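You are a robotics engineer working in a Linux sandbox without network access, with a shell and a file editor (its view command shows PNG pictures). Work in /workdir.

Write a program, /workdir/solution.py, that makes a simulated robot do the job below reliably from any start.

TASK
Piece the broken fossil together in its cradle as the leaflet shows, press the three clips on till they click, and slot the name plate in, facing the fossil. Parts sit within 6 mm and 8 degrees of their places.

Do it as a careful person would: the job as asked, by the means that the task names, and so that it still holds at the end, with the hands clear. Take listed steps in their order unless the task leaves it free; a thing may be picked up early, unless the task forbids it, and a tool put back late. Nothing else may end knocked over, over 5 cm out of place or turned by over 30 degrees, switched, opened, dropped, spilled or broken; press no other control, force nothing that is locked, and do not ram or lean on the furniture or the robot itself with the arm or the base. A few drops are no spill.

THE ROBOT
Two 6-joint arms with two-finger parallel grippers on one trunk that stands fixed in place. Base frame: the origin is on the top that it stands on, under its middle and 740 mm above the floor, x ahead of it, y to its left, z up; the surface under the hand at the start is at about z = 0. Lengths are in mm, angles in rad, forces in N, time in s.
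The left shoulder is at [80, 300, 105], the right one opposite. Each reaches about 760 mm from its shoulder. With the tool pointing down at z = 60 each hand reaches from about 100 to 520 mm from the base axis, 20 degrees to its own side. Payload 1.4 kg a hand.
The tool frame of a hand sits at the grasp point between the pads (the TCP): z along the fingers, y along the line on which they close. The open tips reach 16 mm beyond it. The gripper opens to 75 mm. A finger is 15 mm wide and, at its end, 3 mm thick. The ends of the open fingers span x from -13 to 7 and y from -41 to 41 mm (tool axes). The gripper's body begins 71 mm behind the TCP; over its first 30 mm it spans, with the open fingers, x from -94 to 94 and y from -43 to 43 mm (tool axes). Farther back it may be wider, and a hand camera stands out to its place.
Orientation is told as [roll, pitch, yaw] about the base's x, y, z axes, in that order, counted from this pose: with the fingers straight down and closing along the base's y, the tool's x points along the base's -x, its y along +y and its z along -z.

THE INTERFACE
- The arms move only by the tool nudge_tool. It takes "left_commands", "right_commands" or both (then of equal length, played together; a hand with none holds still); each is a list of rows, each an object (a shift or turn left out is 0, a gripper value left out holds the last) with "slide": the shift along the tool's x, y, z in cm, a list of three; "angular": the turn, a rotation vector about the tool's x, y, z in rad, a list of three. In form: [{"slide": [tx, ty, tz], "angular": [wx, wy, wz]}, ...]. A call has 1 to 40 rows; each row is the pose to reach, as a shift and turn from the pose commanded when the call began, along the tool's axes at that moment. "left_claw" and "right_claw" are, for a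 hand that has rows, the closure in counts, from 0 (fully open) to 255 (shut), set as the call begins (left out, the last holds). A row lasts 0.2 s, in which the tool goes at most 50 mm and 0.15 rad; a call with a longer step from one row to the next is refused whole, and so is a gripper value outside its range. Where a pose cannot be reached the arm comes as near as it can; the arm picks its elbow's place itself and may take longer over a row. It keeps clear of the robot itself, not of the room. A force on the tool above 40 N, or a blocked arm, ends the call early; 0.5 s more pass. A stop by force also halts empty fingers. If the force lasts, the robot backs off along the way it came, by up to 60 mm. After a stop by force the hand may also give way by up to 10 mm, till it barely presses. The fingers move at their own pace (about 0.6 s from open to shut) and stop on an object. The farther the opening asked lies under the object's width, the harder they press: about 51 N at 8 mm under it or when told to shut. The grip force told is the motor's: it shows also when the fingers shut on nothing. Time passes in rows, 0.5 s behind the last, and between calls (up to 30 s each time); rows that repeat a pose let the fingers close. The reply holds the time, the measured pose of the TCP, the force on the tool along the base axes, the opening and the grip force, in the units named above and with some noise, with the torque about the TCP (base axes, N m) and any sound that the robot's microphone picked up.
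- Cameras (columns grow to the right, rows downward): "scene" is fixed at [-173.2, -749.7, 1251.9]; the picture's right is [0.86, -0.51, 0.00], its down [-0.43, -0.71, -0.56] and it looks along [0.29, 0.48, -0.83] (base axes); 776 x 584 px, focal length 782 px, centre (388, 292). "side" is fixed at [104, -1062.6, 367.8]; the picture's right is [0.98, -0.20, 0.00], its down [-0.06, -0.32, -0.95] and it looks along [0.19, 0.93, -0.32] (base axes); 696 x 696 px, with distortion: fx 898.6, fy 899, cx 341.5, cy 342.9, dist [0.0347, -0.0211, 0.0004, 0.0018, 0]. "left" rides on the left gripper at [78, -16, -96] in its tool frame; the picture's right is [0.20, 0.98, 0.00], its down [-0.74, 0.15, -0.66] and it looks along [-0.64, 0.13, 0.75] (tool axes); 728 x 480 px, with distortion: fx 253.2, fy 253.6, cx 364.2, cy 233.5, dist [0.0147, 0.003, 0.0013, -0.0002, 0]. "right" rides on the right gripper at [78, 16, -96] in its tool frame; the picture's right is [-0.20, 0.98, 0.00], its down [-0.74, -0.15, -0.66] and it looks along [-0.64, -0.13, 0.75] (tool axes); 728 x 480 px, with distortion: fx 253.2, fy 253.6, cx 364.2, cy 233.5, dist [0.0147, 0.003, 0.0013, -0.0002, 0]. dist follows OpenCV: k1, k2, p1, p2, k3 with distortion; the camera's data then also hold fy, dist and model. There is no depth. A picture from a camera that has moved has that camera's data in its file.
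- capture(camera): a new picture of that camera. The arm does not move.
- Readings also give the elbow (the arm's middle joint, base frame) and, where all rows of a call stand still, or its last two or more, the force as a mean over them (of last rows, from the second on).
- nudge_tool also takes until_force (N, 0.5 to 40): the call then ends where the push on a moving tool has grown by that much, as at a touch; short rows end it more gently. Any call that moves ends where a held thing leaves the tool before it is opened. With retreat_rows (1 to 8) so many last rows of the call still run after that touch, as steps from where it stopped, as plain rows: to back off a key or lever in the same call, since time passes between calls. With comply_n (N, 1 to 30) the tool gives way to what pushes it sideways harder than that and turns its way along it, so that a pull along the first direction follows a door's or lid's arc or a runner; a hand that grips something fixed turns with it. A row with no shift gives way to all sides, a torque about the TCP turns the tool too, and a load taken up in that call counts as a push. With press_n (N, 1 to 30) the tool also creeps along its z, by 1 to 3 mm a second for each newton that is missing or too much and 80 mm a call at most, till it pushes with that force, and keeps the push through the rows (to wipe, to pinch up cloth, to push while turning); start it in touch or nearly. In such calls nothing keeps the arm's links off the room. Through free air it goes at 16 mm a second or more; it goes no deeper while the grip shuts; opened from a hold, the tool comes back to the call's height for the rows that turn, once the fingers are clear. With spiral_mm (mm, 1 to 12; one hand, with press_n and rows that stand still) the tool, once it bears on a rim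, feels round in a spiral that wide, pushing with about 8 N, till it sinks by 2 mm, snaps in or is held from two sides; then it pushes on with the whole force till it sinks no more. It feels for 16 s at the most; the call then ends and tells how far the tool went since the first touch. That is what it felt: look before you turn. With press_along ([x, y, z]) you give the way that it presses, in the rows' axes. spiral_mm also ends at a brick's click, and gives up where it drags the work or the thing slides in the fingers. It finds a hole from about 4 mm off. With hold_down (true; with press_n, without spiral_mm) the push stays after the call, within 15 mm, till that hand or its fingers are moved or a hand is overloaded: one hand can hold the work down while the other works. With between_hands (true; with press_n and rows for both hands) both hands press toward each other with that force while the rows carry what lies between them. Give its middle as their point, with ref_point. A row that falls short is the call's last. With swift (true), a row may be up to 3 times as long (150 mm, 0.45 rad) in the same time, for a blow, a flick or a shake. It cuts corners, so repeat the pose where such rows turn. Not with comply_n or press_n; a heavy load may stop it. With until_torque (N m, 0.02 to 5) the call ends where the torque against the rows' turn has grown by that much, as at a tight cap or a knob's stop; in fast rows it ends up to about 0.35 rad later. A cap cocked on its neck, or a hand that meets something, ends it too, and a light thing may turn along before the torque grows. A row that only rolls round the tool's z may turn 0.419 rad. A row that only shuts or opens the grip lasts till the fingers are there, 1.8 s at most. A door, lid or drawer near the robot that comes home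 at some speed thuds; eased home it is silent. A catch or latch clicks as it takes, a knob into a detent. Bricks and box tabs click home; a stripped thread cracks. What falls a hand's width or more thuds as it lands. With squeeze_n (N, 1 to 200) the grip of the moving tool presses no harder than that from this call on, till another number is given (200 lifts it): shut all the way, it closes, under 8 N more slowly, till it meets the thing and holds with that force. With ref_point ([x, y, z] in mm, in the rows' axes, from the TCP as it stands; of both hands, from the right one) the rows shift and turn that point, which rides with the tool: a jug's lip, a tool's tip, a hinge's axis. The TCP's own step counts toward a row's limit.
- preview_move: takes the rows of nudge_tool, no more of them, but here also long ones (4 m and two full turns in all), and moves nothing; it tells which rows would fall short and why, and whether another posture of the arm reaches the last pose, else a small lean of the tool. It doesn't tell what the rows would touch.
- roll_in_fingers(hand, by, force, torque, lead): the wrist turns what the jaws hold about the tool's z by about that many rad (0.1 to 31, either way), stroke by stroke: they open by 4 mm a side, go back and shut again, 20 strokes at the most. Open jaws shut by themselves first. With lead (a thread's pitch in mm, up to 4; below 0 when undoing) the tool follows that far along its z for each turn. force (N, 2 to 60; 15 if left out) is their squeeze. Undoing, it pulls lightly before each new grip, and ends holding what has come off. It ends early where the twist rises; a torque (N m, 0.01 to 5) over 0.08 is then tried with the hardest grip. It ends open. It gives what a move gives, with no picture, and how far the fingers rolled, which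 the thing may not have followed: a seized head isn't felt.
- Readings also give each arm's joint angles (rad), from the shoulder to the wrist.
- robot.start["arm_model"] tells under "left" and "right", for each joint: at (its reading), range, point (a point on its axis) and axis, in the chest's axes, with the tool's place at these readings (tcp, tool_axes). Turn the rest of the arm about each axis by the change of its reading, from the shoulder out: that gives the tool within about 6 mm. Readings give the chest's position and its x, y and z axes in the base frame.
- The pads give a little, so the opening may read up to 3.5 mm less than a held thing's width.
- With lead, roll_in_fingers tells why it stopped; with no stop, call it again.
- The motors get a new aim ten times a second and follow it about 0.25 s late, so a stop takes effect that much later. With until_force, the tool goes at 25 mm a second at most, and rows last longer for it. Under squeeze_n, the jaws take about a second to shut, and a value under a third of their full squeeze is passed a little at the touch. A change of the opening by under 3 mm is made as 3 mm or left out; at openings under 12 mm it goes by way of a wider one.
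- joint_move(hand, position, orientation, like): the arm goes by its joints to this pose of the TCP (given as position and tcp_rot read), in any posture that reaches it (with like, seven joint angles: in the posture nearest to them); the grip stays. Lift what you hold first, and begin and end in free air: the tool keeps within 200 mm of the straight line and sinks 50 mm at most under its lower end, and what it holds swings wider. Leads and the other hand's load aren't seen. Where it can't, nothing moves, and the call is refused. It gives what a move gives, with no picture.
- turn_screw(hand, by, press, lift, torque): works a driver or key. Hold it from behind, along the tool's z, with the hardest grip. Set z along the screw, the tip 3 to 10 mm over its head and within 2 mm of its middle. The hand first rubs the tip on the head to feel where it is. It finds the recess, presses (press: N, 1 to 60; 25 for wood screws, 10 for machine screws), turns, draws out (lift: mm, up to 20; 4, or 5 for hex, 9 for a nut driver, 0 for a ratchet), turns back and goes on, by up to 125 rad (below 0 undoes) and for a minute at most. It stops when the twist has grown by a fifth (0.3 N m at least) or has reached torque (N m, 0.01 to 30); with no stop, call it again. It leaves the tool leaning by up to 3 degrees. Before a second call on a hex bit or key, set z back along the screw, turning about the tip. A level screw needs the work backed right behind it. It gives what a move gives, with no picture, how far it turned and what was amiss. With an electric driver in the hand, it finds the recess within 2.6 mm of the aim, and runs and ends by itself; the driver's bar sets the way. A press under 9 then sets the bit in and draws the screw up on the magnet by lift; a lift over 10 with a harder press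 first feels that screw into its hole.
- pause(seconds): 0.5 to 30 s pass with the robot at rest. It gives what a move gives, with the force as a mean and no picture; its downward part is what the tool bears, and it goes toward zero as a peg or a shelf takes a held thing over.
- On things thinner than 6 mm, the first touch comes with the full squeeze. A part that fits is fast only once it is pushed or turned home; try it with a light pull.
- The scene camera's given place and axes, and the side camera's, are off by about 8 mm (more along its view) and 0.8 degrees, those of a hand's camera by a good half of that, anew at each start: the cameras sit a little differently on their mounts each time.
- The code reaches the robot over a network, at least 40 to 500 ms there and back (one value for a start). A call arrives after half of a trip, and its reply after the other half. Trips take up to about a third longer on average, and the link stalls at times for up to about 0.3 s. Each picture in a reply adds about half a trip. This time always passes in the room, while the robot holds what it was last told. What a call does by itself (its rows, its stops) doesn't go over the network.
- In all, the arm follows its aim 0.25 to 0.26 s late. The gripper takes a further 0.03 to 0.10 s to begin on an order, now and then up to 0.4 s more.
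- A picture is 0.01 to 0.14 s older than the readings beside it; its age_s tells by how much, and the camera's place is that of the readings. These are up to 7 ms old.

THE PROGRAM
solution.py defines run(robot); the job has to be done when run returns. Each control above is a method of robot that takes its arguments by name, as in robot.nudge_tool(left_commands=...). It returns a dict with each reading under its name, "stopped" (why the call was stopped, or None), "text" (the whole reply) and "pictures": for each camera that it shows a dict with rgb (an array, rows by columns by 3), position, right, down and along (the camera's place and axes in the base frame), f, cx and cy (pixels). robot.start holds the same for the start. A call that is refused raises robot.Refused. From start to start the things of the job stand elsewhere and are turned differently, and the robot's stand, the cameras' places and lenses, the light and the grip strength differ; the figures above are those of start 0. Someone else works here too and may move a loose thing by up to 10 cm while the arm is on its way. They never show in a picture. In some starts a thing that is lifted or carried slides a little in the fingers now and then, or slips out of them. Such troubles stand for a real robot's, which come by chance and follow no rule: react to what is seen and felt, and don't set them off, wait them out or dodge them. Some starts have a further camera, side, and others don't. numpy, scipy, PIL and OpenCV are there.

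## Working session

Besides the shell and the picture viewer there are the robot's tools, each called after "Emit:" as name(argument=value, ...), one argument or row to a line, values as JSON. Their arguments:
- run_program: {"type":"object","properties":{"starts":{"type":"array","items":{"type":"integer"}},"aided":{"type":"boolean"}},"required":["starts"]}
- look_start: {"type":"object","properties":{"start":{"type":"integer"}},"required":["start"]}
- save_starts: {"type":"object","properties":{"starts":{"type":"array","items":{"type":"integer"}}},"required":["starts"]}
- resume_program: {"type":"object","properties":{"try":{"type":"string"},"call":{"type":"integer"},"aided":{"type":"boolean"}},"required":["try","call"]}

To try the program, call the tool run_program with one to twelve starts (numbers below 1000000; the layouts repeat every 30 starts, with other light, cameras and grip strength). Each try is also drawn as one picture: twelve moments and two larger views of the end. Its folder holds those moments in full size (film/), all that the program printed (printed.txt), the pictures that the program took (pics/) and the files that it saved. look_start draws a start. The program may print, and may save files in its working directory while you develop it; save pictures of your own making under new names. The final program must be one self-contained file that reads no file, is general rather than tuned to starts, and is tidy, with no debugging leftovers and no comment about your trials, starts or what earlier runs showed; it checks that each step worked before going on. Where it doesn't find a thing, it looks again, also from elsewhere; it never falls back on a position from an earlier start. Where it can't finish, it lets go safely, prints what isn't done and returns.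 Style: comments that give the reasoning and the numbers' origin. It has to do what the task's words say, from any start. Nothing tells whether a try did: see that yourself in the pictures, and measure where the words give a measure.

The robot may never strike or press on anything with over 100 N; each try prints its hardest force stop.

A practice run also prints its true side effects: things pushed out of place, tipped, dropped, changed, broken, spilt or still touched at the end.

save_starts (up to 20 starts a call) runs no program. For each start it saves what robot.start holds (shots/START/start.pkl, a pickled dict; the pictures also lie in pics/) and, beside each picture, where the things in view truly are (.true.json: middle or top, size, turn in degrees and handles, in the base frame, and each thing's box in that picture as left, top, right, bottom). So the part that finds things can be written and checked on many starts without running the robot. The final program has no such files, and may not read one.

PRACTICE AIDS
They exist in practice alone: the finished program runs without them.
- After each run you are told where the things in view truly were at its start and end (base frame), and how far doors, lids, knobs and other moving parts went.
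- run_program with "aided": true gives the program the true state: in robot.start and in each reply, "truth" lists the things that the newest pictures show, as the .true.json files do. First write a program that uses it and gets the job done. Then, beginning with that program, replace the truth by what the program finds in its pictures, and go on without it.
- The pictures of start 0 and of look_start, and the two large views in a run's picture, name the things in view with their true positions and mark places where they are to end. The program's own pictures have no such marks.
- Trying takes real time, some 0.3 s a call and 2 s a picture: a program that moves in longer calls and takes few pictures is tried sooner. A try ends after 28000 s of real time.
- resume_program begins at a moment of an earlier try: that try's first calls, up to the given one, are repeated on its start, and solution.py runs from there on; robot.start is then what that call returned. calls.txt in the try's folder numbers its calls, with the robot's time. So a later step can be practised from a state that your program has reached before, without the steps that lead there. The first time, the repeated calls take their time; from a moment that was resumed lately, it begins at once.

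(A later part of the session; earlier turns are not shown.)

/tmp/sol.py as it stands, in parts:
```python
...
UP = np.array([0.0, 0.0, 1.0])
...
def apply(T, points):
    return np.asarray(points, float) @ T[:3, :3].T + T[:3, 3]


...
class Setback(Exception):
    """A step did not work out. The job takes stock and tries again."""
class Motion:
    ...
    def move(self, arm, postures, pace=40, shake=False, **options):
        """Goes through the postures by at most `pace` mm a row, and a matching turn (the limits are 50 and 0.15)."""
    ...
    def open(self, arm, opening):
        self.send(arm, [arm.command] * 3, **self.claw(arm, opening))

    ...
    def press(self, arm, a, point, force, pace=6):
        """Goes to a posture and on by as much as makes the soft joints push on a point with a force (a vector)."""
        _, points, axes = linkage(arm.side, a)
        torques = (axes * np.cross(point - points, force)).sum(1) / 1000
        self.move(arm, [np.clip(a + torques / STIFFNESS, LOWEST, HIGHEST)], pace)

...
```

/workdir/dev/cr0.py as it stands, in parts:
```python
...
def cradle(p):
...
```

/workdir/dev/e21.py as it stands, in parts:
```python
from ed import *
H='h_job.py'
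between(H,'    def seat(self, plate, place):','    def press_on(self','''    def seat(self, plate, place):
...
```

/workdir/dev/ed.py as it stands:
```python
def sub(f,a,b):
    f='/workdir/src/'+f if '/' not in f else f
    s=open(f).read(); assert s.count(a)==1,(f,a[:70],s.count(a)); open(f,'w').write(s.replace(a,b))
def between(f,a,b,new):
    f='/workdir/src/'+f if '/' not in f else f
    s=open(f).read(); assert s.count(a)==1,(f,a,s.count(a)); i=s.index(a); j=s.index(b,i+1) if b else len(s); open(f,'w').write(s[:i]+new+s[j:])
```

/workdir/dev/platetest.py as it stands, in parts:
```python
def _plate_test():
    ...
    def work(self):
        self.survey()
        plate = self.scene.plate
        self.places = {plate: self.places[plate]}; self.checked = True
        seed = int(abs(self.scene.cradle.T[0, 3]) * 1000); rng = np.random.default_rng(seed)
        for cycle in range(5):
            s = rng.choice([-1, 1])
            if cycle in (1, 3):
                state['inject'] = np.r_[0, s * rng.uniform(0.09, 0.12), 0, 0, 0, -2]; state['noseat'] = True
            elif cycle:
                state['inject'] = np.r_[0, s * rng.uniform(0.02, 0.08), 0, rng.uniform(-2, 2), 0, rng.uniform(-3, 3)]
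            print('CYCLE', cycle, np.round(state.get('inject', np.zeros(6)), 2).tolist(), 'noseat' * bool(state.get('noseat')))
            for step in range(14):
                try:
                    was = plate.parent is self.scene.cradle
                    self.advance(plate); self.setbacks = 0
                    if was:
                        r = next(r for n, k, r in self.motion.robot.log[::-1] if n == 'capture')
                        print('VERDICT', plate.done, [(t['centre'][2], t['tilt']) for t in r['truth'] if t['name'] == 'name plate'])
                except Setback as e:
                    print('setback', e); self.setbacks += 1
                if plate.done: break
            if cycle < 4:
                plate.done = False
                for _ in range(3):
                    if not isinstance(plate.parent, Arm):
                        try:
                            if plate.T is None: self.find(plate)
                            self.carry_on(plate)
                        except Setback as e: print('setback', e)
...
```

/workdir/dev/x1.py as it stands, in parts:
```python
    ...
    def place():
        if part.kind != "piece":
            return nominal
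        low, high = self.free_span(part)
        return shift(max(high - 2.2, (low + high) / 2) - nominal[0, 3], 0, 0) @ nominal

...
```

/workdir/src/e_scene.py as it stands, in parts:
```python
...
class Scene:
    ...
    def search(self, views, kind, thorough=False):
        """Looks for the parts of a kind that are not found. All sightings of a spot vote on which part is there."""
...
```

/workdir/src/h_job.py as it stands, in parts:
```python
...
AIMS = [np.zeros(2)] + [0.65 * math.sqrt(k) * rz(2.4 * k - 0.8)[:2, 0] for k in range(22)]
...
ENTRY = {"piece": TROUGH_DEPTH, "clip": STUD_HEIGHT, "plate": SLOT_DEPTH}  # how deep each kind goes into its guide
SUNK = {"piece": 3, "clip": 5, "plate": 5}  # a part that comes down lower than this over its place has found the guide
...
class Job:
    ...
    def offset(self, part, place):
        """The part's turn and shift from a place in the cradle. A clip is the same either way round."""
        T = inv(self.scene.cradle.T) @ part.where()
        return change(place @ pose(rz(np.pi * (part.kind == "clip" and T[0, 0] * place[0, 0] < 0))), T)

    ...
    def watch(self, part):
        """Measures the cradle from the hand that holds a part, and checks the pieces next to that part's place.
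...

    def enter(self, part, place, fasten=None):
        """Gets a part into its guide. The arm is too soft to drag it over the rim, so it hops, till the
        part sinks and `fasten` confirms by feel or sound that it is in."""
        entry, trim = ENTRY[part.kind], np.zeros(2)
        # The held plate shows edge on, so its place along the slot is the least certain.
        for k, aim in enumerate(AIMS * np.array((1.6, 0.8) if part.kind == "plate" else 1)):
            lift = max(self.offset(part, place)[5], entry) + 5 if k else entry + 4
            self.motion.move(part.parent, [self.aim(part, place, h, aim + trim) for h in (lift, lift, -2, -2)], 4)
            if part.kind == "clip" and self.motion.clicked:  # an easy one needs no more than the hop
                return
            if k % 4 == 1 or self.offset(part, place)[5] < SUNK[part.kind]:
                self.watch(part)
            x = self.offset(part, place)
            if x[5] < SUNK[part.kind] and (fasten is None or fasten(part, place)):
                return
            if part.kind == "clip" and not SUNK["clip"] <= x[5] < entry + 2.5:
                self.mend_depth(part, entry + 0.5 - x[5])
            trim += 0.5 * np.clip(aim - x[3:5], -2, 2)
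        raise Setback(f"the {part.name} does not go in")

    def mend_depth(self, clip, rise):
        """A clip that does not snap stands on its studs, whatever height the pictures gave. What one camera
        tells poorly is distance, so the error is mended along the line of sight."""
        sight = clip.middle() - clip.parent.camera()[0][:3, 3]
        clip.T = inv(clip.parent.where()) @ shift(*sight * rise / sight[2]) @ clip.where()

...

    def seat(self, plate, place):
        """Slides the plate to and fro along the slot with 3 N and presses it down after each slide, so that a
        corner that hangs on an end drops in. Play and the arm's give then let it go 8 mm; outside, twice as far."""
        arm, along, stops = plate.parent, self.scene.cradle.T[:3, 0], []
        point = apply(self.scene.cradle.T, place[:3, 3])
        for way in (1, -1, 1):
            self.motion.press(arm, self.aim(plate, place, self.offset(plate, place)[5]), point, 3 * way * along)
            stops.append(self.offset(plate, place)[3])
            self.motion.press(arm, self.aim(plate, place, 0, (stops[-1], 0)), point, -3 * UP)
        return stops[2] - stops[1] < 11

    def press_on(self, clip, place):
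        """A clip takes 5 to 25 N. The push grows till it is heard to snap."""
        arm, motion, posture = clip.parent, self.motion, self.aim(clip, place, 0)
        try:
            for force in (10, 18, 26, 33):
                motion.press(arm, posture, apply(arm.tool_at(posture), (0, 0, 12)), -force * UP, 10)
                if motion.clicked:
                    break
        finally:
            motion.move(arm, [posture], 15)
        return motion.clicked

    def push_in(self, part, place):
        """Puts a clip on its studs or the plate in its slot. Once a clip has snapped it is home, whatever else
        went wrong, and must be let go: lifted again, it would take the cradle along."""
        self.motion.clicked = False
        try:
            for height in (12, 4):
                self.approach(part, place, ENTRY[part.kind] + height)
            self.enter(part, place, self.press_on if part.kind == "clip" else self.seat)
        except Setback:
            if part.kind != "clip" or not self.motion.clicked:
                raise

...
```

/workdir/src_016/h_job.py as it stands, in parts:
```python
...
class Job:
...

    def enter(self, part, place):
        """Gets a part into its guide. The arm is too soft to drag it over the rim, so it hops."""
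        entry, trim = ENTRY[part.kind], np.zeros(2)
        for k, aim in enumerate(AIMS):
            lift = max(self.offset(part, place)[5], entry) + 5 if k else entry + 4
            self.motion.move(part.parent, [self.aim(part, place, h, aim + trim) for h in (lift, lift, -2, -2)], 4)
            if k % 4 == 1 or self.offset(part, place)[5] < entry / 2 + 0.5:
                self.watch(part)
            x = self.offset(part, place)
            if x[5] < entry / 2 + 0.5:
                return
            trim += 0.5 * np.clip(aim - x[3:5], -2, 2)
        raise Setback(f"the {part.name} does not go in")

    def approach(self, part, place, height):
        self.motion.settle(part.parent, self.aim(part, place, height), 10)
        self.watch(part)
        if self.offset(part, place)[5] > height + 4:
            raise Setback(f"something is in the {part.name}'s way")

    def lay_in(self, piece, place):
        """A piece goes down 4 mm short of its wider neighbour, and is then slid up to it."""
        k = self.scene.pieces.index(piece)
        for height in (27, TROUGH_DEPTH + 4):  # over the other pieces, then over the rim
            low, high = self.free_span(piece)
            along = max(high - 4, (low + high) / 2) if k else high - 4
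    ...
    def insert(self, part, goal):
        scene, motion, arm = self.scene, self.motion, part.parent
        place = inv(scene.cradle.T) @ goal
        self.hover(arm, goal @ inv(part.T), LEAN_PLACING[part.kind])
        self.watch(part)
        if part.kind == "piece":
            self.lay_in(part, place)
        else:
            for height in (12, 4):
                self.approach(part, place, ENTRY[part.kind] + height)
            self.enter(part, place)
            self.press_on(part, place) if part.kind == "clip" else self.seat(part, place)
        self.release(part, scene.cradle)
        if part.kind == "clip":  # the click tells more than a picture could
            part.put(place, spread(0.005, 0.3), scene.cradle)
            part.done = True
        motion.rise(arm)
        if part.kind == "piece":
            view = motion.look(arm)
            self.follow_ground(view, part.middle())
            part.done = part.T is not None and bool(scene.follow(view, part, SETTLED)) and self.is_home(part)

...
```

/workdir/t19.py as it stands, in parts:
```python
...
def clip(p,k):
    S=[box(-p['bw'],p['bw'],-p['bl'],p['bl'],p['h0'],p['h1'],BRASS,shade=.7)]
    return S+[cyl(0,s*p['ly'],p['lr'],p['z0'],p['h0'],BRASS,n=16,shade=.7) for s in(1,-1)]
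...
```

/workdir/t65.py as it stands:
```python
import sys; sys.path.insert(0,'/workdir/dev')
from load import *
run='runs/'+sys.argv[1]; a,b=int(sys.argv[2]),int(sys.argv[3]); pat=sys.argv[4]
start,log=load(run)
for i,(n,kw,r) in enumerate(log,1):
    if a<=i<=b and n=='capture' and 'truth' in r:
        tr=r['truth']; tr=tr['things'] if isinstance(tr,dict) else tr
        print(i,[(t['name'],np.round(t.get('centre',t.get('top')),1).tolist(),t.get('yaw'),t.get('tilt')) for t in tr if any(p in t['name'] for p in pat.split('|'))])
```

```bash
cd /workdir && for s in 100 97 76 98; do echo $s; grep -E "ENTERED|SEAT" runs/026_start$s/trace.txt | awk '{printf "%s %s%s; ", $2,$3,$4}'; echo; python - <<EOF
import re,numpy as np
L=[l for l in open('runs/026_start$s/trace.txt') if ' press ' in l]
P=[(np.array(re.search(r'miss \[(.*?)\]',l).group(1).split(),float)) for l in L]
print([np.round([np.linalg.norm(P[i+k][:2]) for k in (0,2,4)],1).tolist() for i in range(0,len(P),6)])
EOF
done; awk '$1>=224 && $1<=354' runs/026_start76/trace.txt | grep -v "END\|see cradle" | cut -c1-120 | head -100;  python t65.py 026_start76 224 354 'name plate' | cut -c1-200
```

```text
100
SEAT True; ENTERED plate2; SEAT True; ENTERED plate1; SEAT True; ENTERED plate2; SEAT True; ENTERED plate2; SEAT True; ENTERED plate1; SEAT True; ENTERED plate3; SEAT True; ENTERED plate10; 
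[[2.4, 2.6, 2.2], [2.1, 2.5, 2.1], [3.0, 1.6, 2.9], [3.2, 1.8, 3.1], [5.1, 0.5, 4.9]]
97
SEAT True; ENTERED plate11; SEAT True; ENTERED plate1; SEAT True; ENTERED plate1; SEAT True; ENTERED plate1; SEAT True; ENTERED plate1; SEAT True; ENTERED plate1; SEAT True; ENTERED plate1; 
[[1.5, 4.0, 1.2], [3.6, 2.3, 3.6], [4.6, 1.8, 4.4], [2.5, 3.2, 2.3], [3.7, 2.4, 3.6]]
76
SEAT True; ENTERED plate2; SEAT True; ENTERED plate1; SEAT True; ENTERED plate2; SEAT True; ENTERED plate2; SEAT True; ENTERED plate1; SEAT True; ENTERED plate3; SEAT True; ENTERED plate21; 
[[3.3, 2.3, 3.2], [2.9, 2.4, 2.5], [2.5, 2.6, 2.3], [2.7, 2.3, 3.0], [3.4, 1.1, 4.1]]
98
SEAT True; ENTERED plate2; SEAT True; ENTERED plate1; SEAT True; ENTERED plate1; SEAT True; ENTERED plate1; SEAT True; ENTERED plate1; SEAT True; ENTERED plate4; SEAT True; ENTERED plate5; 
[[1.7, 2.5, 1.8], [1.9, 2.8, 2.1], [3.5, 1.6, 3.4], [2.2, 2.3, 2.1], [4.0, 1.2, 4.0]]
224     see board True 0.91 0.91 L1296 [-0.0 0.0 0.0][-0.1 0.1 -0.3] 
224     see name pla True 0.97 0.97 L267 [-0.0 0.1 -0.2][0.3 0.6 0.3] 
224     see name pla True 0.89 0.90 L351 [0.3 -0.6 -0.1][1.0 -0.6 0.3] 
224   HOME name plate True [0.2 -0.4 -0.4][0.6 0.1 0.1]
224 PRINT VERDICT True [(49.0, 0)]
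224 STEP ('home', 'left', '0.8', '[0.00 0.00 -1.00]', '[0.0 0.0 43.0]', '[285 73 26]', 'tilt 0', 'daring', 0)
224 PICK name plate
226     see board True 0.86 0.86 L1478 [-0.0 -0.0 0.0][-0.0 -0.1 -0.1] 
226     see name pla True 0.87 L316 [-0.0 0.0 -0.1][0.0 0.0 0.0] 
227     settle miss [-0.1 0.1 1.2] [1 -0 -4 5 -2 -0]
228     see board True 0.87 0.87 L1385 [0.0 0.0 0.0][0.0 0.2 0.0] 
228     see name pla True 0.86 L340 [-0.1 0.0 -0.0][0.3 0.1 0.1] 
229     settle miss [0.1 -0.2 0.1] [-1 -4 4 -5 1 2]
230   grasp off [0.2 -0.2 -0.1][-0.1 -0.2 -0.2] width 3.1 of 3.8
232     see name pla True 0.83 0.84 L280 [-0.2 -0.1 -0.1][-0.2 -0.0 -0.0] inhand [-0.2 -0.1 -0.1][-0.2 -0.0 -0.0]
232 PRINT CYCLE 4 [0.0, -0.06, 0.0, 0.77, 0.0, 0.59] 
232 STEP ('home', 'left', '0.4', '[0.00 0.00 -1.00]', '[0.7 -0.1 43.3]', '[285 73 26]', 'tilt 0', 'daring', 0)
232 INSERT name plate
235     see name pla True 0.83 0.84 L282 [0.0 0.1 0.1][-0.2 0.0 0.0] inhand [0.0 0.1 0.1][-0.2 0.0 0.0]
235   OFFSET [0.1 0.0 -0.1][1.0 -0.7 46.3]
236     settle miss [0.9 -0.5 -0.5] [0 6 -5 1 0 -2]
237   OFFSET [0.1 0.0 -0.0][1.4 0.2 20.6]
238     settle miss [0.1 0.7 -0.8] [1 2 1 1 2 -3]
239   OFFSET [0.2 0.0 -0.1][0.2 0.8 12.3]
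240     hop [-0.1 -0.2 -0.2][0.4 -0.3 7.4] F [2.1 0.6 4.8]
241     hop [-0.4 -0.4 0.0][0.7 -0.4 7.5] F [1.8 -0.8 5.1]
242   OFFSET [-0.4 -0.4 0.1][0.8 -0.1 7.4]
243     hop [-0.3 -0.3 0.1][-0.2 -0.2 7.2] F [2.2 -1.1 7.3]
244     hop [-0.3 -0.3 0.1][-1.3 -0.3 7.5] F [1.7 -0.3 5.7]
245     hop [-0.2 -0.1 0.3][0.4 -0.5 7.2] F [1.6 -2.0 5.7]
246     hop [-0.2 0.1 0.2][-1.0 0.2 7.0] F [3.1 -1.9 6.8]
247   OFFSET [-0.2 0.1 0.2][-1.0 0.2 6.9]
248     hop [-0.3 0.0 0.2][-0.7 -0.8 7.0] F [2.3 -1.2 4.1]
249     hop [-0.4 0.0 0.3][0.2 0.8 6.9] F [0.2 -1.6 3.5]
250     hop [-0.4 0.1 0.1][-1.5 -0.0 6.8] F [3.5 -1.9 6.2]
251     hop [-0.9 -0.4 0.1][2.3 -2.3 11.4] F [1.6 -0.9 7.9]
252   OFFSET [-1.0 -0.4 0.1][1.8 -2.8 11.3]
253     hop [-0.8 0.1 0.1][-0.5 0.0 6.7] F [3.1 -2.8 4.5]
254     hop [-0.9 0.1 0.1][-1.5 -0.5 7.0] F [1.8 -0.3 5.6]
255     hop [-0.7 0.2 0.2][0.9 0.2 6.2] F [0.8 -0.4 4.4]
256     hop [-0.9 0.0 0.1][-3.1 -0.3 7.0] F [1.0 -0.7 4.3]
257   OFFSET [-0.9 0.1 0.2][-2.8 0.3 7.1]
258     hop [-0.9 0.1 0.1][1.7 -2.0 11.7] F [1.7 -1.3 7.3]
259     hop [-0.8 0.3 0.1][1.0 0.7 6.6] F [2.4 -1.6 5.6]
260     hop [-0.6 0.5 0.1][-3.5 -0.3 6.8] F [3.0 -1.8 5.8]
261     hop [-1.2 0.0 0.2][3.1 -1.0 11.4] F [-0.3 -0.9 7.2]
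262   OFFSET [-1.3 0.0 0.0][2.3 -1.7 11.4]
263     hop [-1.1 -0.0 -0.1][-2.4 2.1 11.5] F [0.7 -0.3 8.4]
264     hop [-0.7 0.3 -0.0][-0.1 -1.0 6.6] F [1.3 -0.2 4.0]
265     hop [-1.0 0.1 0.1][3.4 0.5 6.4] F [2.0 -1.6 4.6]
266     hop [-1.1 0.1 0.1][-3.7 -0.3 6.9] F [1.1 -0.3 3.2]
267   OFFSET [-1.1 0.1 0.2][-3.1 0.2 7.0]
268     hop [-1.3 -0.1 0.1][2.6 -2.8 11.7] F [0.3 -0.7 6.4]
268 PRINT setback the name plate does not go in
268 STEP ('home', 'left', '2.4', '[-0.06 0.00 -1.00]', '[0.5 -0.1 42.7]', '[285 73 26]', 'tilt 0', 'daring', 0)
268 INSERT name plate
271     see name pla True 0.72 0.84 L271 [0.2 1.2 -0.2][-0.9 0.1 0.2] inhand [0.2 1.2 -0.2][-0.8 0.1 0.2]
271   OFFSET [-0.3 1.2 0.1][-0.0 -0.8 49.2]
272     settle miss [-1.2 0.9 -0.2] [-0 -5 8 -2 1 4]
273   OFFSET [0.1 -0.1 0.2][-1.0 1.2 20.6]
274     settle miss [0.6 -0.8 0.2] [-1 3 -5 1 -1 -0]
275   OFFSET [-0.1 -0.0 -0.1][0.6 -0.8 13.1]
276     hop [-0.2 -0.2 -0.1][-0.2 -0.1 7.5] F [1.8 -1.3 6.4]
277     hop [-0.2 -0.2 -0.1][0.2 -0.5 7.4] F [2.1 -1.0 5.4]
278   OFFSET [-0.2 -0.2 -0.1][0.3 -0.4 7.5]
279     hop [-0.2 -0.1 -0.1][-0.2 0.1 7.4] F [2.0 -0.9 5.7]
280     hop [-0.6 -0.3 -0.1][-0.7 -0.4 7.5] F [0.7 -0.2 5.9]
281     hop [-0.3 -0.2 -0.1][0.6 -0.3 7.4] F [2.2 -0.7 5.2]
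282     hop [-0.6 -0.3 -0.2][-1.6 -0.1 7.4] F [0.6 0.2 5.1]
283   OFFSET [-0.6 -0.3 -0.1][-1.2 0.4 7.6]
284     hop [-0.7 -0.4 -0.0][1.0 -1.8 11.3] F [1.8 -0.9 6.8]
285     hop [-0.6 -0.3 -0.0][0.9 0.2 7.7] F [1.9 -0.4 5.7]
286     hop [-0.6 -0.2 -0.0][-2.6 0.3 7.7] F [1.8 0.1 6.0]
287     hop [-0.6 -0.2 -0.0][2.5 -2.2 11.4] F [2.3 -1.7 8.3]
288   OFFSET [-0.6 -0.2 -0.2][1.4 -2.8 11.1]
289     hop [-0.9 0.0 -0.1][-0.8 0.2 7.3] F [1.8 -0.7 5.5]
290     hop [-0.5 0.2 -0.1][-0.4 -0.8 7.0] F [1.9 -0.9 6.3]
291     hop [-0.7 0.1 -0.1][1.7 0.2 6.8] F [1.4 -0.8 5.0]
292     hop [-0.9 -0.1 -0.1][-1.5 0.0 7.2] F [1.3 0.5 5.6]
293   OFFSET [-0.9 -0.0 -0.0][-0.9 0.5 7.5]
294     hop [-0.6 0.2 0.1][0.4 -0.4 7.2] F [1.6 -0.7 5.6]
295     hop [-0.8 -0.0 0.1][0.2 1.0 7.1] F [1.9 -1.1 5.0]
296     hop [-0.8 0.0 -0.0][-3.3 0.2 7.5] F [2.1 0.7 5.0]
297     hop [-0.5 0.3 0.1][3.2 0.2 6.6] F [1.0 -0.8 5.1]
298   OFFSET [-0.5 0.3 -0.1][2.2 -0.4 6.5]
299     hop [-1.0 -0.0 -0.1][-0.2 0.1 6.8] F [1.7 -2.0 4.4]
300     hop [-0.6 0.3 -0.2][0.2 -1.2 6.4] F [0.9 0.3 5.1]
301     hop [-0.7 0.4 -0.2][2.7 0.4 6.6] F [3.1 -2.0 5.2]
302     hop [-1.0 0.3 -0.2][-4.6 -0.3 7.0] F [0.6 -0.3 5.4]
303   OFFSET [-1.0 0.3 -0.1][-4.0 0.5 7.2]
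304     hop [-1.0 0.2 -0.1][2.5 -2.2 11.7] F [0.9 -1.3 8.1]
304 PRINT setback the name plate does not go in
304 STEP ('home', 'left', '4.4', '[-0.04 0.00 -1.00]', '[0.4 -0.2 42.5]', '[285 73 26]', 'tilt 0', 'daring', 0)
304 INSERT name plate
307     see name pla True 0.72 0.84 L283 [0.1 1.2 -0.1][-0.8 0.0 0.2] inhand [0.1 1.2 -0.1][-0.8 0.0 0.2]
307   OFFSET [-0.0 1.5 -0.2][-0.2 0.3 45.8]
308     settle miss [0.8 -0.5 1.0] [1 2 -7 3 -1 0]
309   OFFSET [-0.1 -0.0 -0.1][-0.4 -1.2 21.7]
310     settle miss [-0.6 0.1 0.3] [-1 0 -1 3 -0 -2]
311   OFFSET [0.1 0.1 -0.2][-0.2 0.7 13.3]
224 [('name plate', [289.0, 73.0, 49.0], 13.0, 0)]
226 [('name plate', [289.0, 73.0, 49.0], 13.0, 0)]
228 [('name plate', [289.0, 73.0, 49.0], 13.0, 0)]
232 [('name plate', [289.0, 72.0, 92.0], 13.0, 0)]
235 [('name plate', [289.0, 72.0, 95.0], 13.0, 0)]
237 [('name plate', [288.0, 73.0, 69.0], 13.0, 4)]
239 [('name plate', [287.0, 73.0, 60.0], 13.0, 4)]
242 [('name plate', [287.0, 72.0, 56.0], 13.0, 4)]
247 [('name plate', [285.0, 72.0, 56.0], 13.0, 4)]
252 [('name plate', [288.0, 70.0, 60.0], 13.0, 4)]
257 [('name plate', [284.0, 72.0, 56.0], 13.0, 5)]
262 [('name plate', [289.0, 71.0, 61.0], 13.0, 4)]
267 [('name plate', [283.0, 72.0, 56.0], 13.0, 5)]
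271 [('name plate', [288.0, 71.0, 97.0], 13.0, 4)]
273 [('name plate', [286.0, 73.0, 69.0], 13.0, 3)]
275 [('name plate', [288.0, 71.0, 61.0], 13.0, 3)]
278 [('name plate', [287.0, 72.0, 56.0], 13.0, 3)]
283 [('name plate', [285.0, 72.0, 56.0], 13.0, 3)]
288 [('name plate', [288.0, 70.0, 60.0], 13.0, 3)]
293 [('name plate', [286.0, 73.0, 56.0], 13.0, 4)]
298 [('name plate', [289.0, 72.0, 55.0], 13.0, 4)]
303 [('name plate', [283.0, 72.0, 56.0], 13.0, 5)]
307 [('name plate', [288.0, 72.0, 93.0], 13.0, 4)]
309 [('name plate', [287.0, 71.0, 70.0], 13.0, 3)]
311 [('name plate', [287.0, 73.0, 61.0], 13.0, 3)]
314 [('name plate', [287.0, 72.0, 56.0], 13.0, 3)]
319 [('name plate', [286.0, 72.0, 56.0], 13.0, 3)]
324 [('name plate', [288.0, 70.0, 60.0], 13.0, 3)]
329 [('name plate', [285.0, 72.0, 56.0], 13.0, 4)]
334 [('name plate', [289.0, 71.0, 60.0], 13.0, 4)]
338 [('name plate', [290.0, 74.0, 51.0], 13.0, 4)]
351 [('name plate', [289.0, 73.0, 49.0], 13.0, 0)]
354 [('name plate', [289.0, 73.0, 49.0], 13.0, 0)]
```

```bash
cd /workdir && cat > dev/e22.py <<'EOF'
from ed import *
H='h_job.py'
between(H,'    def seat(self, plate, place):','    def press_on(self','''    def seat(self, plate, place):
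        """Slides the plate to and fro along the slot with 3 N and presses it down after each slide: its lower
        corner finds the slot and then the slot's end, where the other corner drops in too. Once it is in, play
        and the arm's give let it slide some 5 mm; on the rim or beside the slot it goes over twice as far."""
        arm, along, stops = plate.parent, self.scene.cradle.T[:3, 0], [np.inf]
        point = apply(self.scene.cradle.T, place[:3, 3])
        for way in (1, -1, 1, -1):
            self.motion.press(arm, self.aim(plate, place, self.offset(plate, place)[5]), point, 3 * way * along)
            stops.append(self.offset(plate, place)[3])
            self.motion.press(arm, self.aim(plate, place, 0, (stops[-1], 0)), point, -3 * UP)
            if abs(stops[-1] - stops[-2]) < 9 and self.offset(plate, place)[5] < SUNK["plate"]:
                return True
        return False

''')
between(H,'    def enter(self, part, place, fasten=None):','    def mend_depth(self','''    def enter(self, part, place):
        """Gets a part into its guide. The arm is too soft to drag it over the rim, so it hops."""
        entry, trim = ENTRY[part.kind], np.zeros(2)
        for k, aim in enumerate(AIMS):
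            lift = max(self.offset(part, place)[5], entry) + 5 if k else entry + 4
            self.motion.move(part.parent, [self.aim(part, place, h, aim + trim) for h in (lift, lift, -2, -2)], 4)
            if part.kind == "clip" and self.motion.clicked:  # an easy one needs no more than the hop
                return
            if k % 4 == 1 or self.offset(part, place)[5] < SUNK[part.kind]:
                self.watch(part)
            x = self.offset(part, place)
            if self.holds_fast(part, place, x[5] < SUNK[part.kind]):
                return
            if part.kind == "clip" and not SUNK["clip"] <= x[5] < entry + 2.5:
                self.mend_depth(part, entry + 0.5 - x[5])
            trim += 0.5 * np.clip(aim - x[3:5], -2, 2)
        raise Setback(f"the {part.name} does not go in")

    def holds_fast(self, part, place, sunk):
        """Is a part in after a hop? A piece is when it has sunk, a clip when it snaps, the plate when it feels so."""
        if part.kind == "plate":
            return self.seat(part, place)
        return sunk and (part.kind == "piece" or self.press_on(part, place))

''')
sub(H,'self.enter(part, place, self.press_on if part.kind == "clip" else self.seat)','self.enter(part, place)')
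EOF
cd dev && python e22.py && cd .. && sed -i 's/if cycle in (1, 3):/if cycle in (3,):/; s/rng.uniform(0.02, 0.08), 0, rng.uniform(-2, 2), 0, rng.uniform(-3, 3)\]/rng.uniform(0.0, 0.08), 0, rng.uniform(-4, 4), rng.uniform(-2, 2), rng.uniform(-3, 3)]/; s/range(5):/range(6):/; s/cycle < 4/cycle < 5/' dev/platetest.py && python dev/build.py dev/trace.py dev/platetest.py dev/rec.py
```

```text
2436 lines
```

Emit:
run_program(
  starts=[100,97,76,24],
  aided=true,
)

```text
start 100: the program ran to its end; ended at 1316 s after 706 calls; force stops 0; side effects: none; picture: runs/027_start100/film.png
truly, at the start (base frame, mm): fossil cradle middle [286.0, -215.0, 18.0], turned -4.0 degrees; fossil piece middle [403.0, 204.0, 20.0], turned 5.0 degrees; fossil piece middle [223.0, -447.0, 20.0], turned -95.0 degrees; fossil piece middle [341.0, 236.0, 20.0], turned 12.0 degrees; fossil piece middle [235.0, 77.0, 20.0], turned 15.0 degrees; fossil piece middle [404.0, -371.0, 20.0], turned -69.0 degrees; fossil piece middle [226.0, 199.0, 20.0], turned -154.0 degrees; fossil piece middle [324.0, 75.0, 21.0], turned -2.0 degrees; fossil piece middle [305.0, -368.0, 20.0], turned 118.0 degrees; fossil piece middle [340.0, 169.0, 20.0], turned 140.0 degrees; name plate middle [423.0, -477.0, 32.0], turned -87.0 degrees; bridge clip middle [232.0, -527.0, 21.0], turned 7.0 degrees; bridge clip middle [291.0, -479.0, 25.0], turned -177.0 degrees; bridge clip middle [351.0, -519.0, 15.0], turned 93.0 degrees; clip board middle [326.0, -432.0, 9.0], turned -87.0 degrees; shard board middle [336.0, 158.0, 6.0], turned -86.0 degrees
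truly, at the end (base frame, mm): fossil cradle middle [283.0, -215.0, 18.0], turned -4.0 degrees; fossil piece middle [403.0, 204.0, 20.0], turned 5.0 degrees; fossil piece middle [223.0, -447.0, 20.0], turned -95.0 degrees; fossil piece middle [341.0, 236.0, 20.0], turned 12.0 degrees; fossil piece middle [235.0, 77.0, 20.0], turned 15.0 degrees; fossil piece middle [404.0, -371.0, 20.0], turned -69.0 degrees; fossil piece middle [226.0, 199.0, 20.0], turned -154.0 degrees; fossil piece middle [324.0, 75.0, 21.0], turned -2.0 degrees; fossil piece middle [305.0, -368.0, 20.0], turned 118.0 degrees; fossil piece middle [340.0, 169.0, 20.0], turned 140.0 degrees; name plate middle [286.0, -160.0, 49.0], turned -4.0 degrees; bridge clip middle [232.0, -527.0, 21.0], turned 7.0 degrees; bridge clip middle [291.0, -479.0, 25.0], turned -177.0 degrees; bridge clip middle [351.0, -519.0, 15.0], turned 94.0 degrees; clip board middle [326.0, -432.0, 9.0], turned -87.0 degrees; shard board middle [336.0, 158.0, 6.0], turned -86.0 degrees
34 CYCLE 0 [0.0, 0.0, 0.0, 0.0, 0.0, 0.0] 
119 VERDICT True [(49.0, 0)]
127 CYCLE 1 [0.0, -0.01, 0.0, 1.32, -1.95, 2.28] 
346 setback the name plate does not go in
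539 VERDICT True [(49.0, 0)]
547 CYCLE 2 [0.0, -0.04, 0.0, 3.92, -1.11, 1.62] 
567 VERDICT True [(49.0, 0)]
576 CYCLE 3 [0.0, -0.1, 0.0, 0.0, 0.0, -2.0] noseat
591 VERDICT False [(54.0, 8)]
618 VERDICT True [(49.0, 0)]
626 CYCLE 4 [0.0, -0.05, 0.0, -2.92, -0.16, -1.2] 
650 VERDICT True [(49.0, 0)]
658 CYCLE 5 [0.0, 0.0, 0.0, -0.77, -1.79, 2.04] 
705 VERDICT True [(49.0, 0)]
706 The fossil is mounted.

start 97: the program ran to its end; ended at 464 s after 256 calls; force stops 0; side effects: none; picture: runs/027_start97/film.png
truly, at the start (base frame, mm): fossil cradle middle [385.0, -128.0, 18.0], turned -96.0 degrees; fossil piece middle [275.0, 252.0, 20.0], turned -94.0 degrees; fossil piece middle [234.0, -357.0, 20.0], turned 60.0 degrees; fossil piece middle [437.0, 246.0, 20.0], turned 0.0 degrees; fossil piece middle [258.0, 117.0, 20.0], turned 20.0 degrees; fossil piece middle [412.0, -371.0, 20.0], turned -69.0 degrees; fossil piece middle [222.0, 270.0, 20.0], turned -178.0 degrees; fossil piece middle [411.0, 133.0, 20.0], turned 73.0 degrees; fossil piece middle [330.0, -375.0, 20.0], turned -63.0 degrees; fossil piece middle [343.0, 220.0, 20.0], turned -20.0 degrees; name plate middle [432.0, -476.0, 32.0], turned -87.0 degrees; bridge clip middle [230.0, -515.0, 21.0], turned -55.0 degrees; bridge clip middle [354.0, -434.0, 15.0], turned 86.0 degrees; bridge clip middle [391.0, -520.0, 21.0], turned -159.0 degrees; shard board middle [321.0, 188.0, 6.0], turned -98.0 degrees; clip board middle [335.0, -432.0, 9.0], turned -87.0 degrees
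truly, at the end (base frame, mm): fossil cradle middle [385.0, -127.0, 18.0], turned -96.0 degrees; fossil piece middle [275.0, 252.0, 20.0], turned -94.0 degrees; fossil piece middle [234.0, -357.0, 20.0], turned 60.0 degrees; fossil piece middle [437.0, 246.0, 20.0], turned 0.0 degrees; fossil piece middle [258.0, 117.0, 20.0], turned 20.0 degrees; fossil piece middle [412.0, -371.0, 20.0], turned -69.0 degrees; fossil piece middle [222.0, 270.0, 20.0], turned -178.0 degrees; fossil piece middle [411.0, 133.0, 20.0], turned 73.0 degrees; fossil piece middle [330.0, -375.0, 20.0], turned -63.0 degrees; fossil piece middle [343.0, 220.0, 20.0], turned -20.0 degrees; name plate middle [440.0, -133.0, 49.0], turned -96.0 degrees; bridge clip middle [231.0, -516.0, 21.0], turned -55.0 degrees; bridge clip middle [354.0, -434.0, 15.0], turned 87.0 degrees; bridge clip middle [392.0, -519.0, 21.0], turned -158.0 degrees; clip board middle [334.0, -432.0, 9.0], turned -87.0 degrees; shard board middle [321.0, 188.0, 6.0], turned -98.0 degrees
34 CYCLE 0 [0.0, 0.0, 0.0, 0.0, 0.0, 0.0] 
81 VERDICT True [(49.0, 0)]
89 CYCLE 1 [0.0, 0.05, 0.0, 0.49, -0.62, -1.44] 
110 VERDICT True [(49.0, 0)]
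119 CYCLE 2 [0.0, -0.0, 0.0, 2.2, 1.03, 2.4] 
138 VERDICT True [(49.0, 0)]
147 CYCLE 3 [0.0, -0.1, 0.0, 0.0, 0.0, -2.0] noseat
163 VERDICT False [(54.0, 8)]
200 VERDICT True [(49.0, 1)]
208 CYCLE 4 [0.0, -0.07, 0.0, -2.86, 1.05, 1.45] 
227 VERDICT True [(49.0, 0)]
235 CYCLE 5 [0.0, -0.07, 0.0, -0.15, -1.59, -0.62] 
255 VERDICT True [(49.0, 0)]
256 The fossil is mounted.

start 76: the program ran to its end; ended at 871 s after 493 calls; force stops 0; side effects: none; picture: runs/027_start76/film.png
truly, at the start (base frame, mm): fossil cradle middle [301.0, 19.0, 18.0], turned 13.0 degrees; fossil piece middle [328.0, 207.0, 20.0], turned -79.0 degrees; fossil piece middle [263.0, -264.0, 20.0], turned 125.0 degrees; fossil piece middle [281.0, 269.0, 20.0], turned 114.0 degrees; fossil piece middle [263.0, 196.0, 20.0], turned 172.0 degrees; fossil piece middle [410.0, -301.0, 20.0], turned -77.0 degrees; fossil piece middle [234.0, 336.0, 20.0], turned -98.0 degrees; fossil piece middle [415.0, 180.0, 20.0], turned 87.0 degrees; fossil piece middle [326.0, -312.0, 20.0], turned -54.0 degrees; fossil piece middle [343.0, 280.0, 20.0], turned 41.0 degrees; name plate middle [415.0, -408.0, 32.0], turned -95.0 degrees; bridge clip middle [192.0, -400.0, 21.0], turned -158.0 degrees; bridge clip middle [284.0, -393.0, 25.0], turned 175.0 degrees; bridge clip middle [365.0, -400.0, 15.0], turned 20.0 degrees; shard board middle [328.0, 260.0, 6.0], turned -91.0 degrees; clip board middle [325.0, -350.0, 9.0], turned -95.0 degrees
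truly, at the end (base frame, mm): fossil cradle middle [301.0, 20.0, 18.0], turned 13.0 degrees; fossil piece middle [328.0, 207.0, 20.0], turned -79.0 degrees; fossil piece middle [263.0, -264.0, 20.0], turned 125.0 degrees; fossil piece middle [281.0, 269.0, 20.0], turned 114.0 degrees; fossil piece middle [263.0, 196.0, 20.0], turned 172.0 degrees; fossil piece middle [410.0, -301.0, 20.0], turned -77.0 degrees; fossil piece middle [234.0, 336.0, 20.0], turned -98.0 degrees; fossil piece middle [415.0, 180.0, 20.0], turned 87.0 degrees; fossil piece middle [326.0, -312.0, 20.0], turned -54.0 degrees; fossil piece middle [343.0, 280.0, 20.0], turned 41.0 degrees; name plate middle [289.0, 73.0, 49.0], turned 13.0 degrees; bridge clip middle [192.0, -399.0, 21.0], turned -159.0 degrees; bridge clip middle [284.0, -393.0, 25.0], turned 175.0 degrees; bridge clip middle [364.0, -400.0, 15.0], turned 21.0 degrees; clip board middle [325.0, -350.0, 9.0], turned -95.0 degrees; shard board middle [328.0, 260.0, 6.0], turned -91.0 degrees
34 CYCLE 0 [0.0, 0.0, 0.0, 0.0, 0.0, 0.0] 
64 VERDICT True [(49.0, 0)]
72 CYCLE 1 [0.0, 0.02, 0.0, -3.65, -0.31, 1.53] 
291 setback the name plate does not go in
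326 VERDICT True [(49.0, 0)]
335 CYCLE 2 [0.0, 0.04, 0.0, 3.25, -0.05, -2.76] 
366 VERDICT True [(49.0, 0)]
374 CYCLE 3 [0.0, 0.1, 0.0, 0.0, 0.0, -2.0] noseat
392 VERDICT False [(54.0, 8)]
423 VERDICT True [(49.0, 0)]
431 CYCLE 4 [0.0, -0.01, 0.0, -1.92, -0.33, -0.62] 
462 VERDICT True [(49.0, 0)]
470 CYCLE 5 [0.0, 0.05, 0.0, 2.75, 0.54, -2.48] 
492 VERDICT True [(49.0, 0)]
493 The fossil is mounted.

start 24: the program ran to its end; ended at 482 s after 286 calls; force stops 0; side effects: none; picture: runs/027_start24/film.png
truly, at the start (base frame, mm): fossil cradle middle [305.0, -125.0, 18.0], turned -53.0 degrees; fossil piece middle [325.0, 109.0, 20.0], turned -9.0 degrees; fossil piece middle [482.0, -560.0, 11.0], turned 147.0 degrees; fossil piece middle [358.0, 266.0, 20.0], turned -179.0 degrees; fossil piece middle [217.0, 143.0, 20.0], turned 83.0 degrees; fossil piece middle [411.0, -378.0, 20.0], turned -72.0 degrees; fossil piece middle [401.0, 193.0, 20.0], turned 64.0 degrees; fossil piece middle [397.0, 109.0, 20.0], turned 140.0 degrees; fossil piece middle [288.0, -423.0, 20.0], turned -169.0 degrees; fossil piece middle [319.0, 168.0, 20.0], turned -75.0 degrees; name plate middle [425.0, -485.0, 32.0], turned -90.0 degrees; bridge clip middle [345.0, -587.0, 6.0], turned -68.0 degrees; bridge clip middle [228.0, -349.0, 21.0], turned 107.0 degrees; bridge clip middle [343.0, -416.0, 15.0], turned 2.0 degrees; clip board middle [330.0, -435.0, 9.0], turned -90.0 degrees; shard board middle [321.0, 177.0, 6.0], turned -85.0 degrees
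truly, at the end (base frame, mm): fossil cradle middle [305.0, -125.0, 18.0], turned -53.0 degrees; fossil piece middle [325.0, 109.0, 20.0], turned -9.0 degrees; fossil piece middle [482.0, -560.0, 11.0], turned 147.0 degrees; fossil piece middle [358.0, 266.0, 20.0], turned -179.0 degrees; fossil piece middle [217.0, 143.0, 20.0], turned 83.0 degrees; fossil piece middle [411.0, -378.0, 20.0], turned -72.0 degrees; fossil piece middle [401.0, 193.0, 20.0], turned 64.0 degrees; fossil piece middle [397.0, 109.0, 20.0], turned 140.0 degrees; fossil piece middle [288.0, -423.0, 20.0], turned -169.0 degrees; fossil piece middle [319.0, 168.0, 20.0], turned -75.0 degrees; name plate middle [349.0, -92.0, 49.0], turned -53.0 degrees; bridge clip middle [345.0, -587.0, 6.0], turned -68.0 degrees; bridge clip middle [228.0, -349.0, 21.0], turned 107.0 degrees; bridge clip middle [343.0, -416.0, 15.0], turned 3.0 degrees; clip board middle [330.0, -435.0, 9.0], turned -90.0 degrees; shard board middle [321.0, 177.0, 6.0], turned -85.0 degrees
34 CYCLE 0 [0.0, 0.0, 0.0, 0.0, 0.0, 0.0] 
64 VERDICT True [(49.0, 0)]
73 CYCLE 1 [0.0, 0.02, 0.0, 3.42, -0.61, -2.86] 
93 VERDICT True [(49.0, 0)]
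102 CYCLE 2 [0.0, -0.06, 0.0, 1.2, 0.45, 1.44] 
121 VERDICT True [(49.0, 0)]
130 CYCLE 3 [0.0, 0.09, 0.0, 0.0, 0.0, -2.0] noseat
145 VERDICT False [(54.0, 8)]
194 VERDICT True [(49.0, 0)]
204 CYCLE 4 [0.0, -0.03, 0.0, -2.13, 0.09, -2.4] 
226 VERDICT True [(49.0, 0)]
235 CYCLE 5 [0.0, -0.01, 0.0, 3.92, -1.09, -0.06] 
285 VERDICT True [(49.0, 0)]
286 The fossil is mounted.
```

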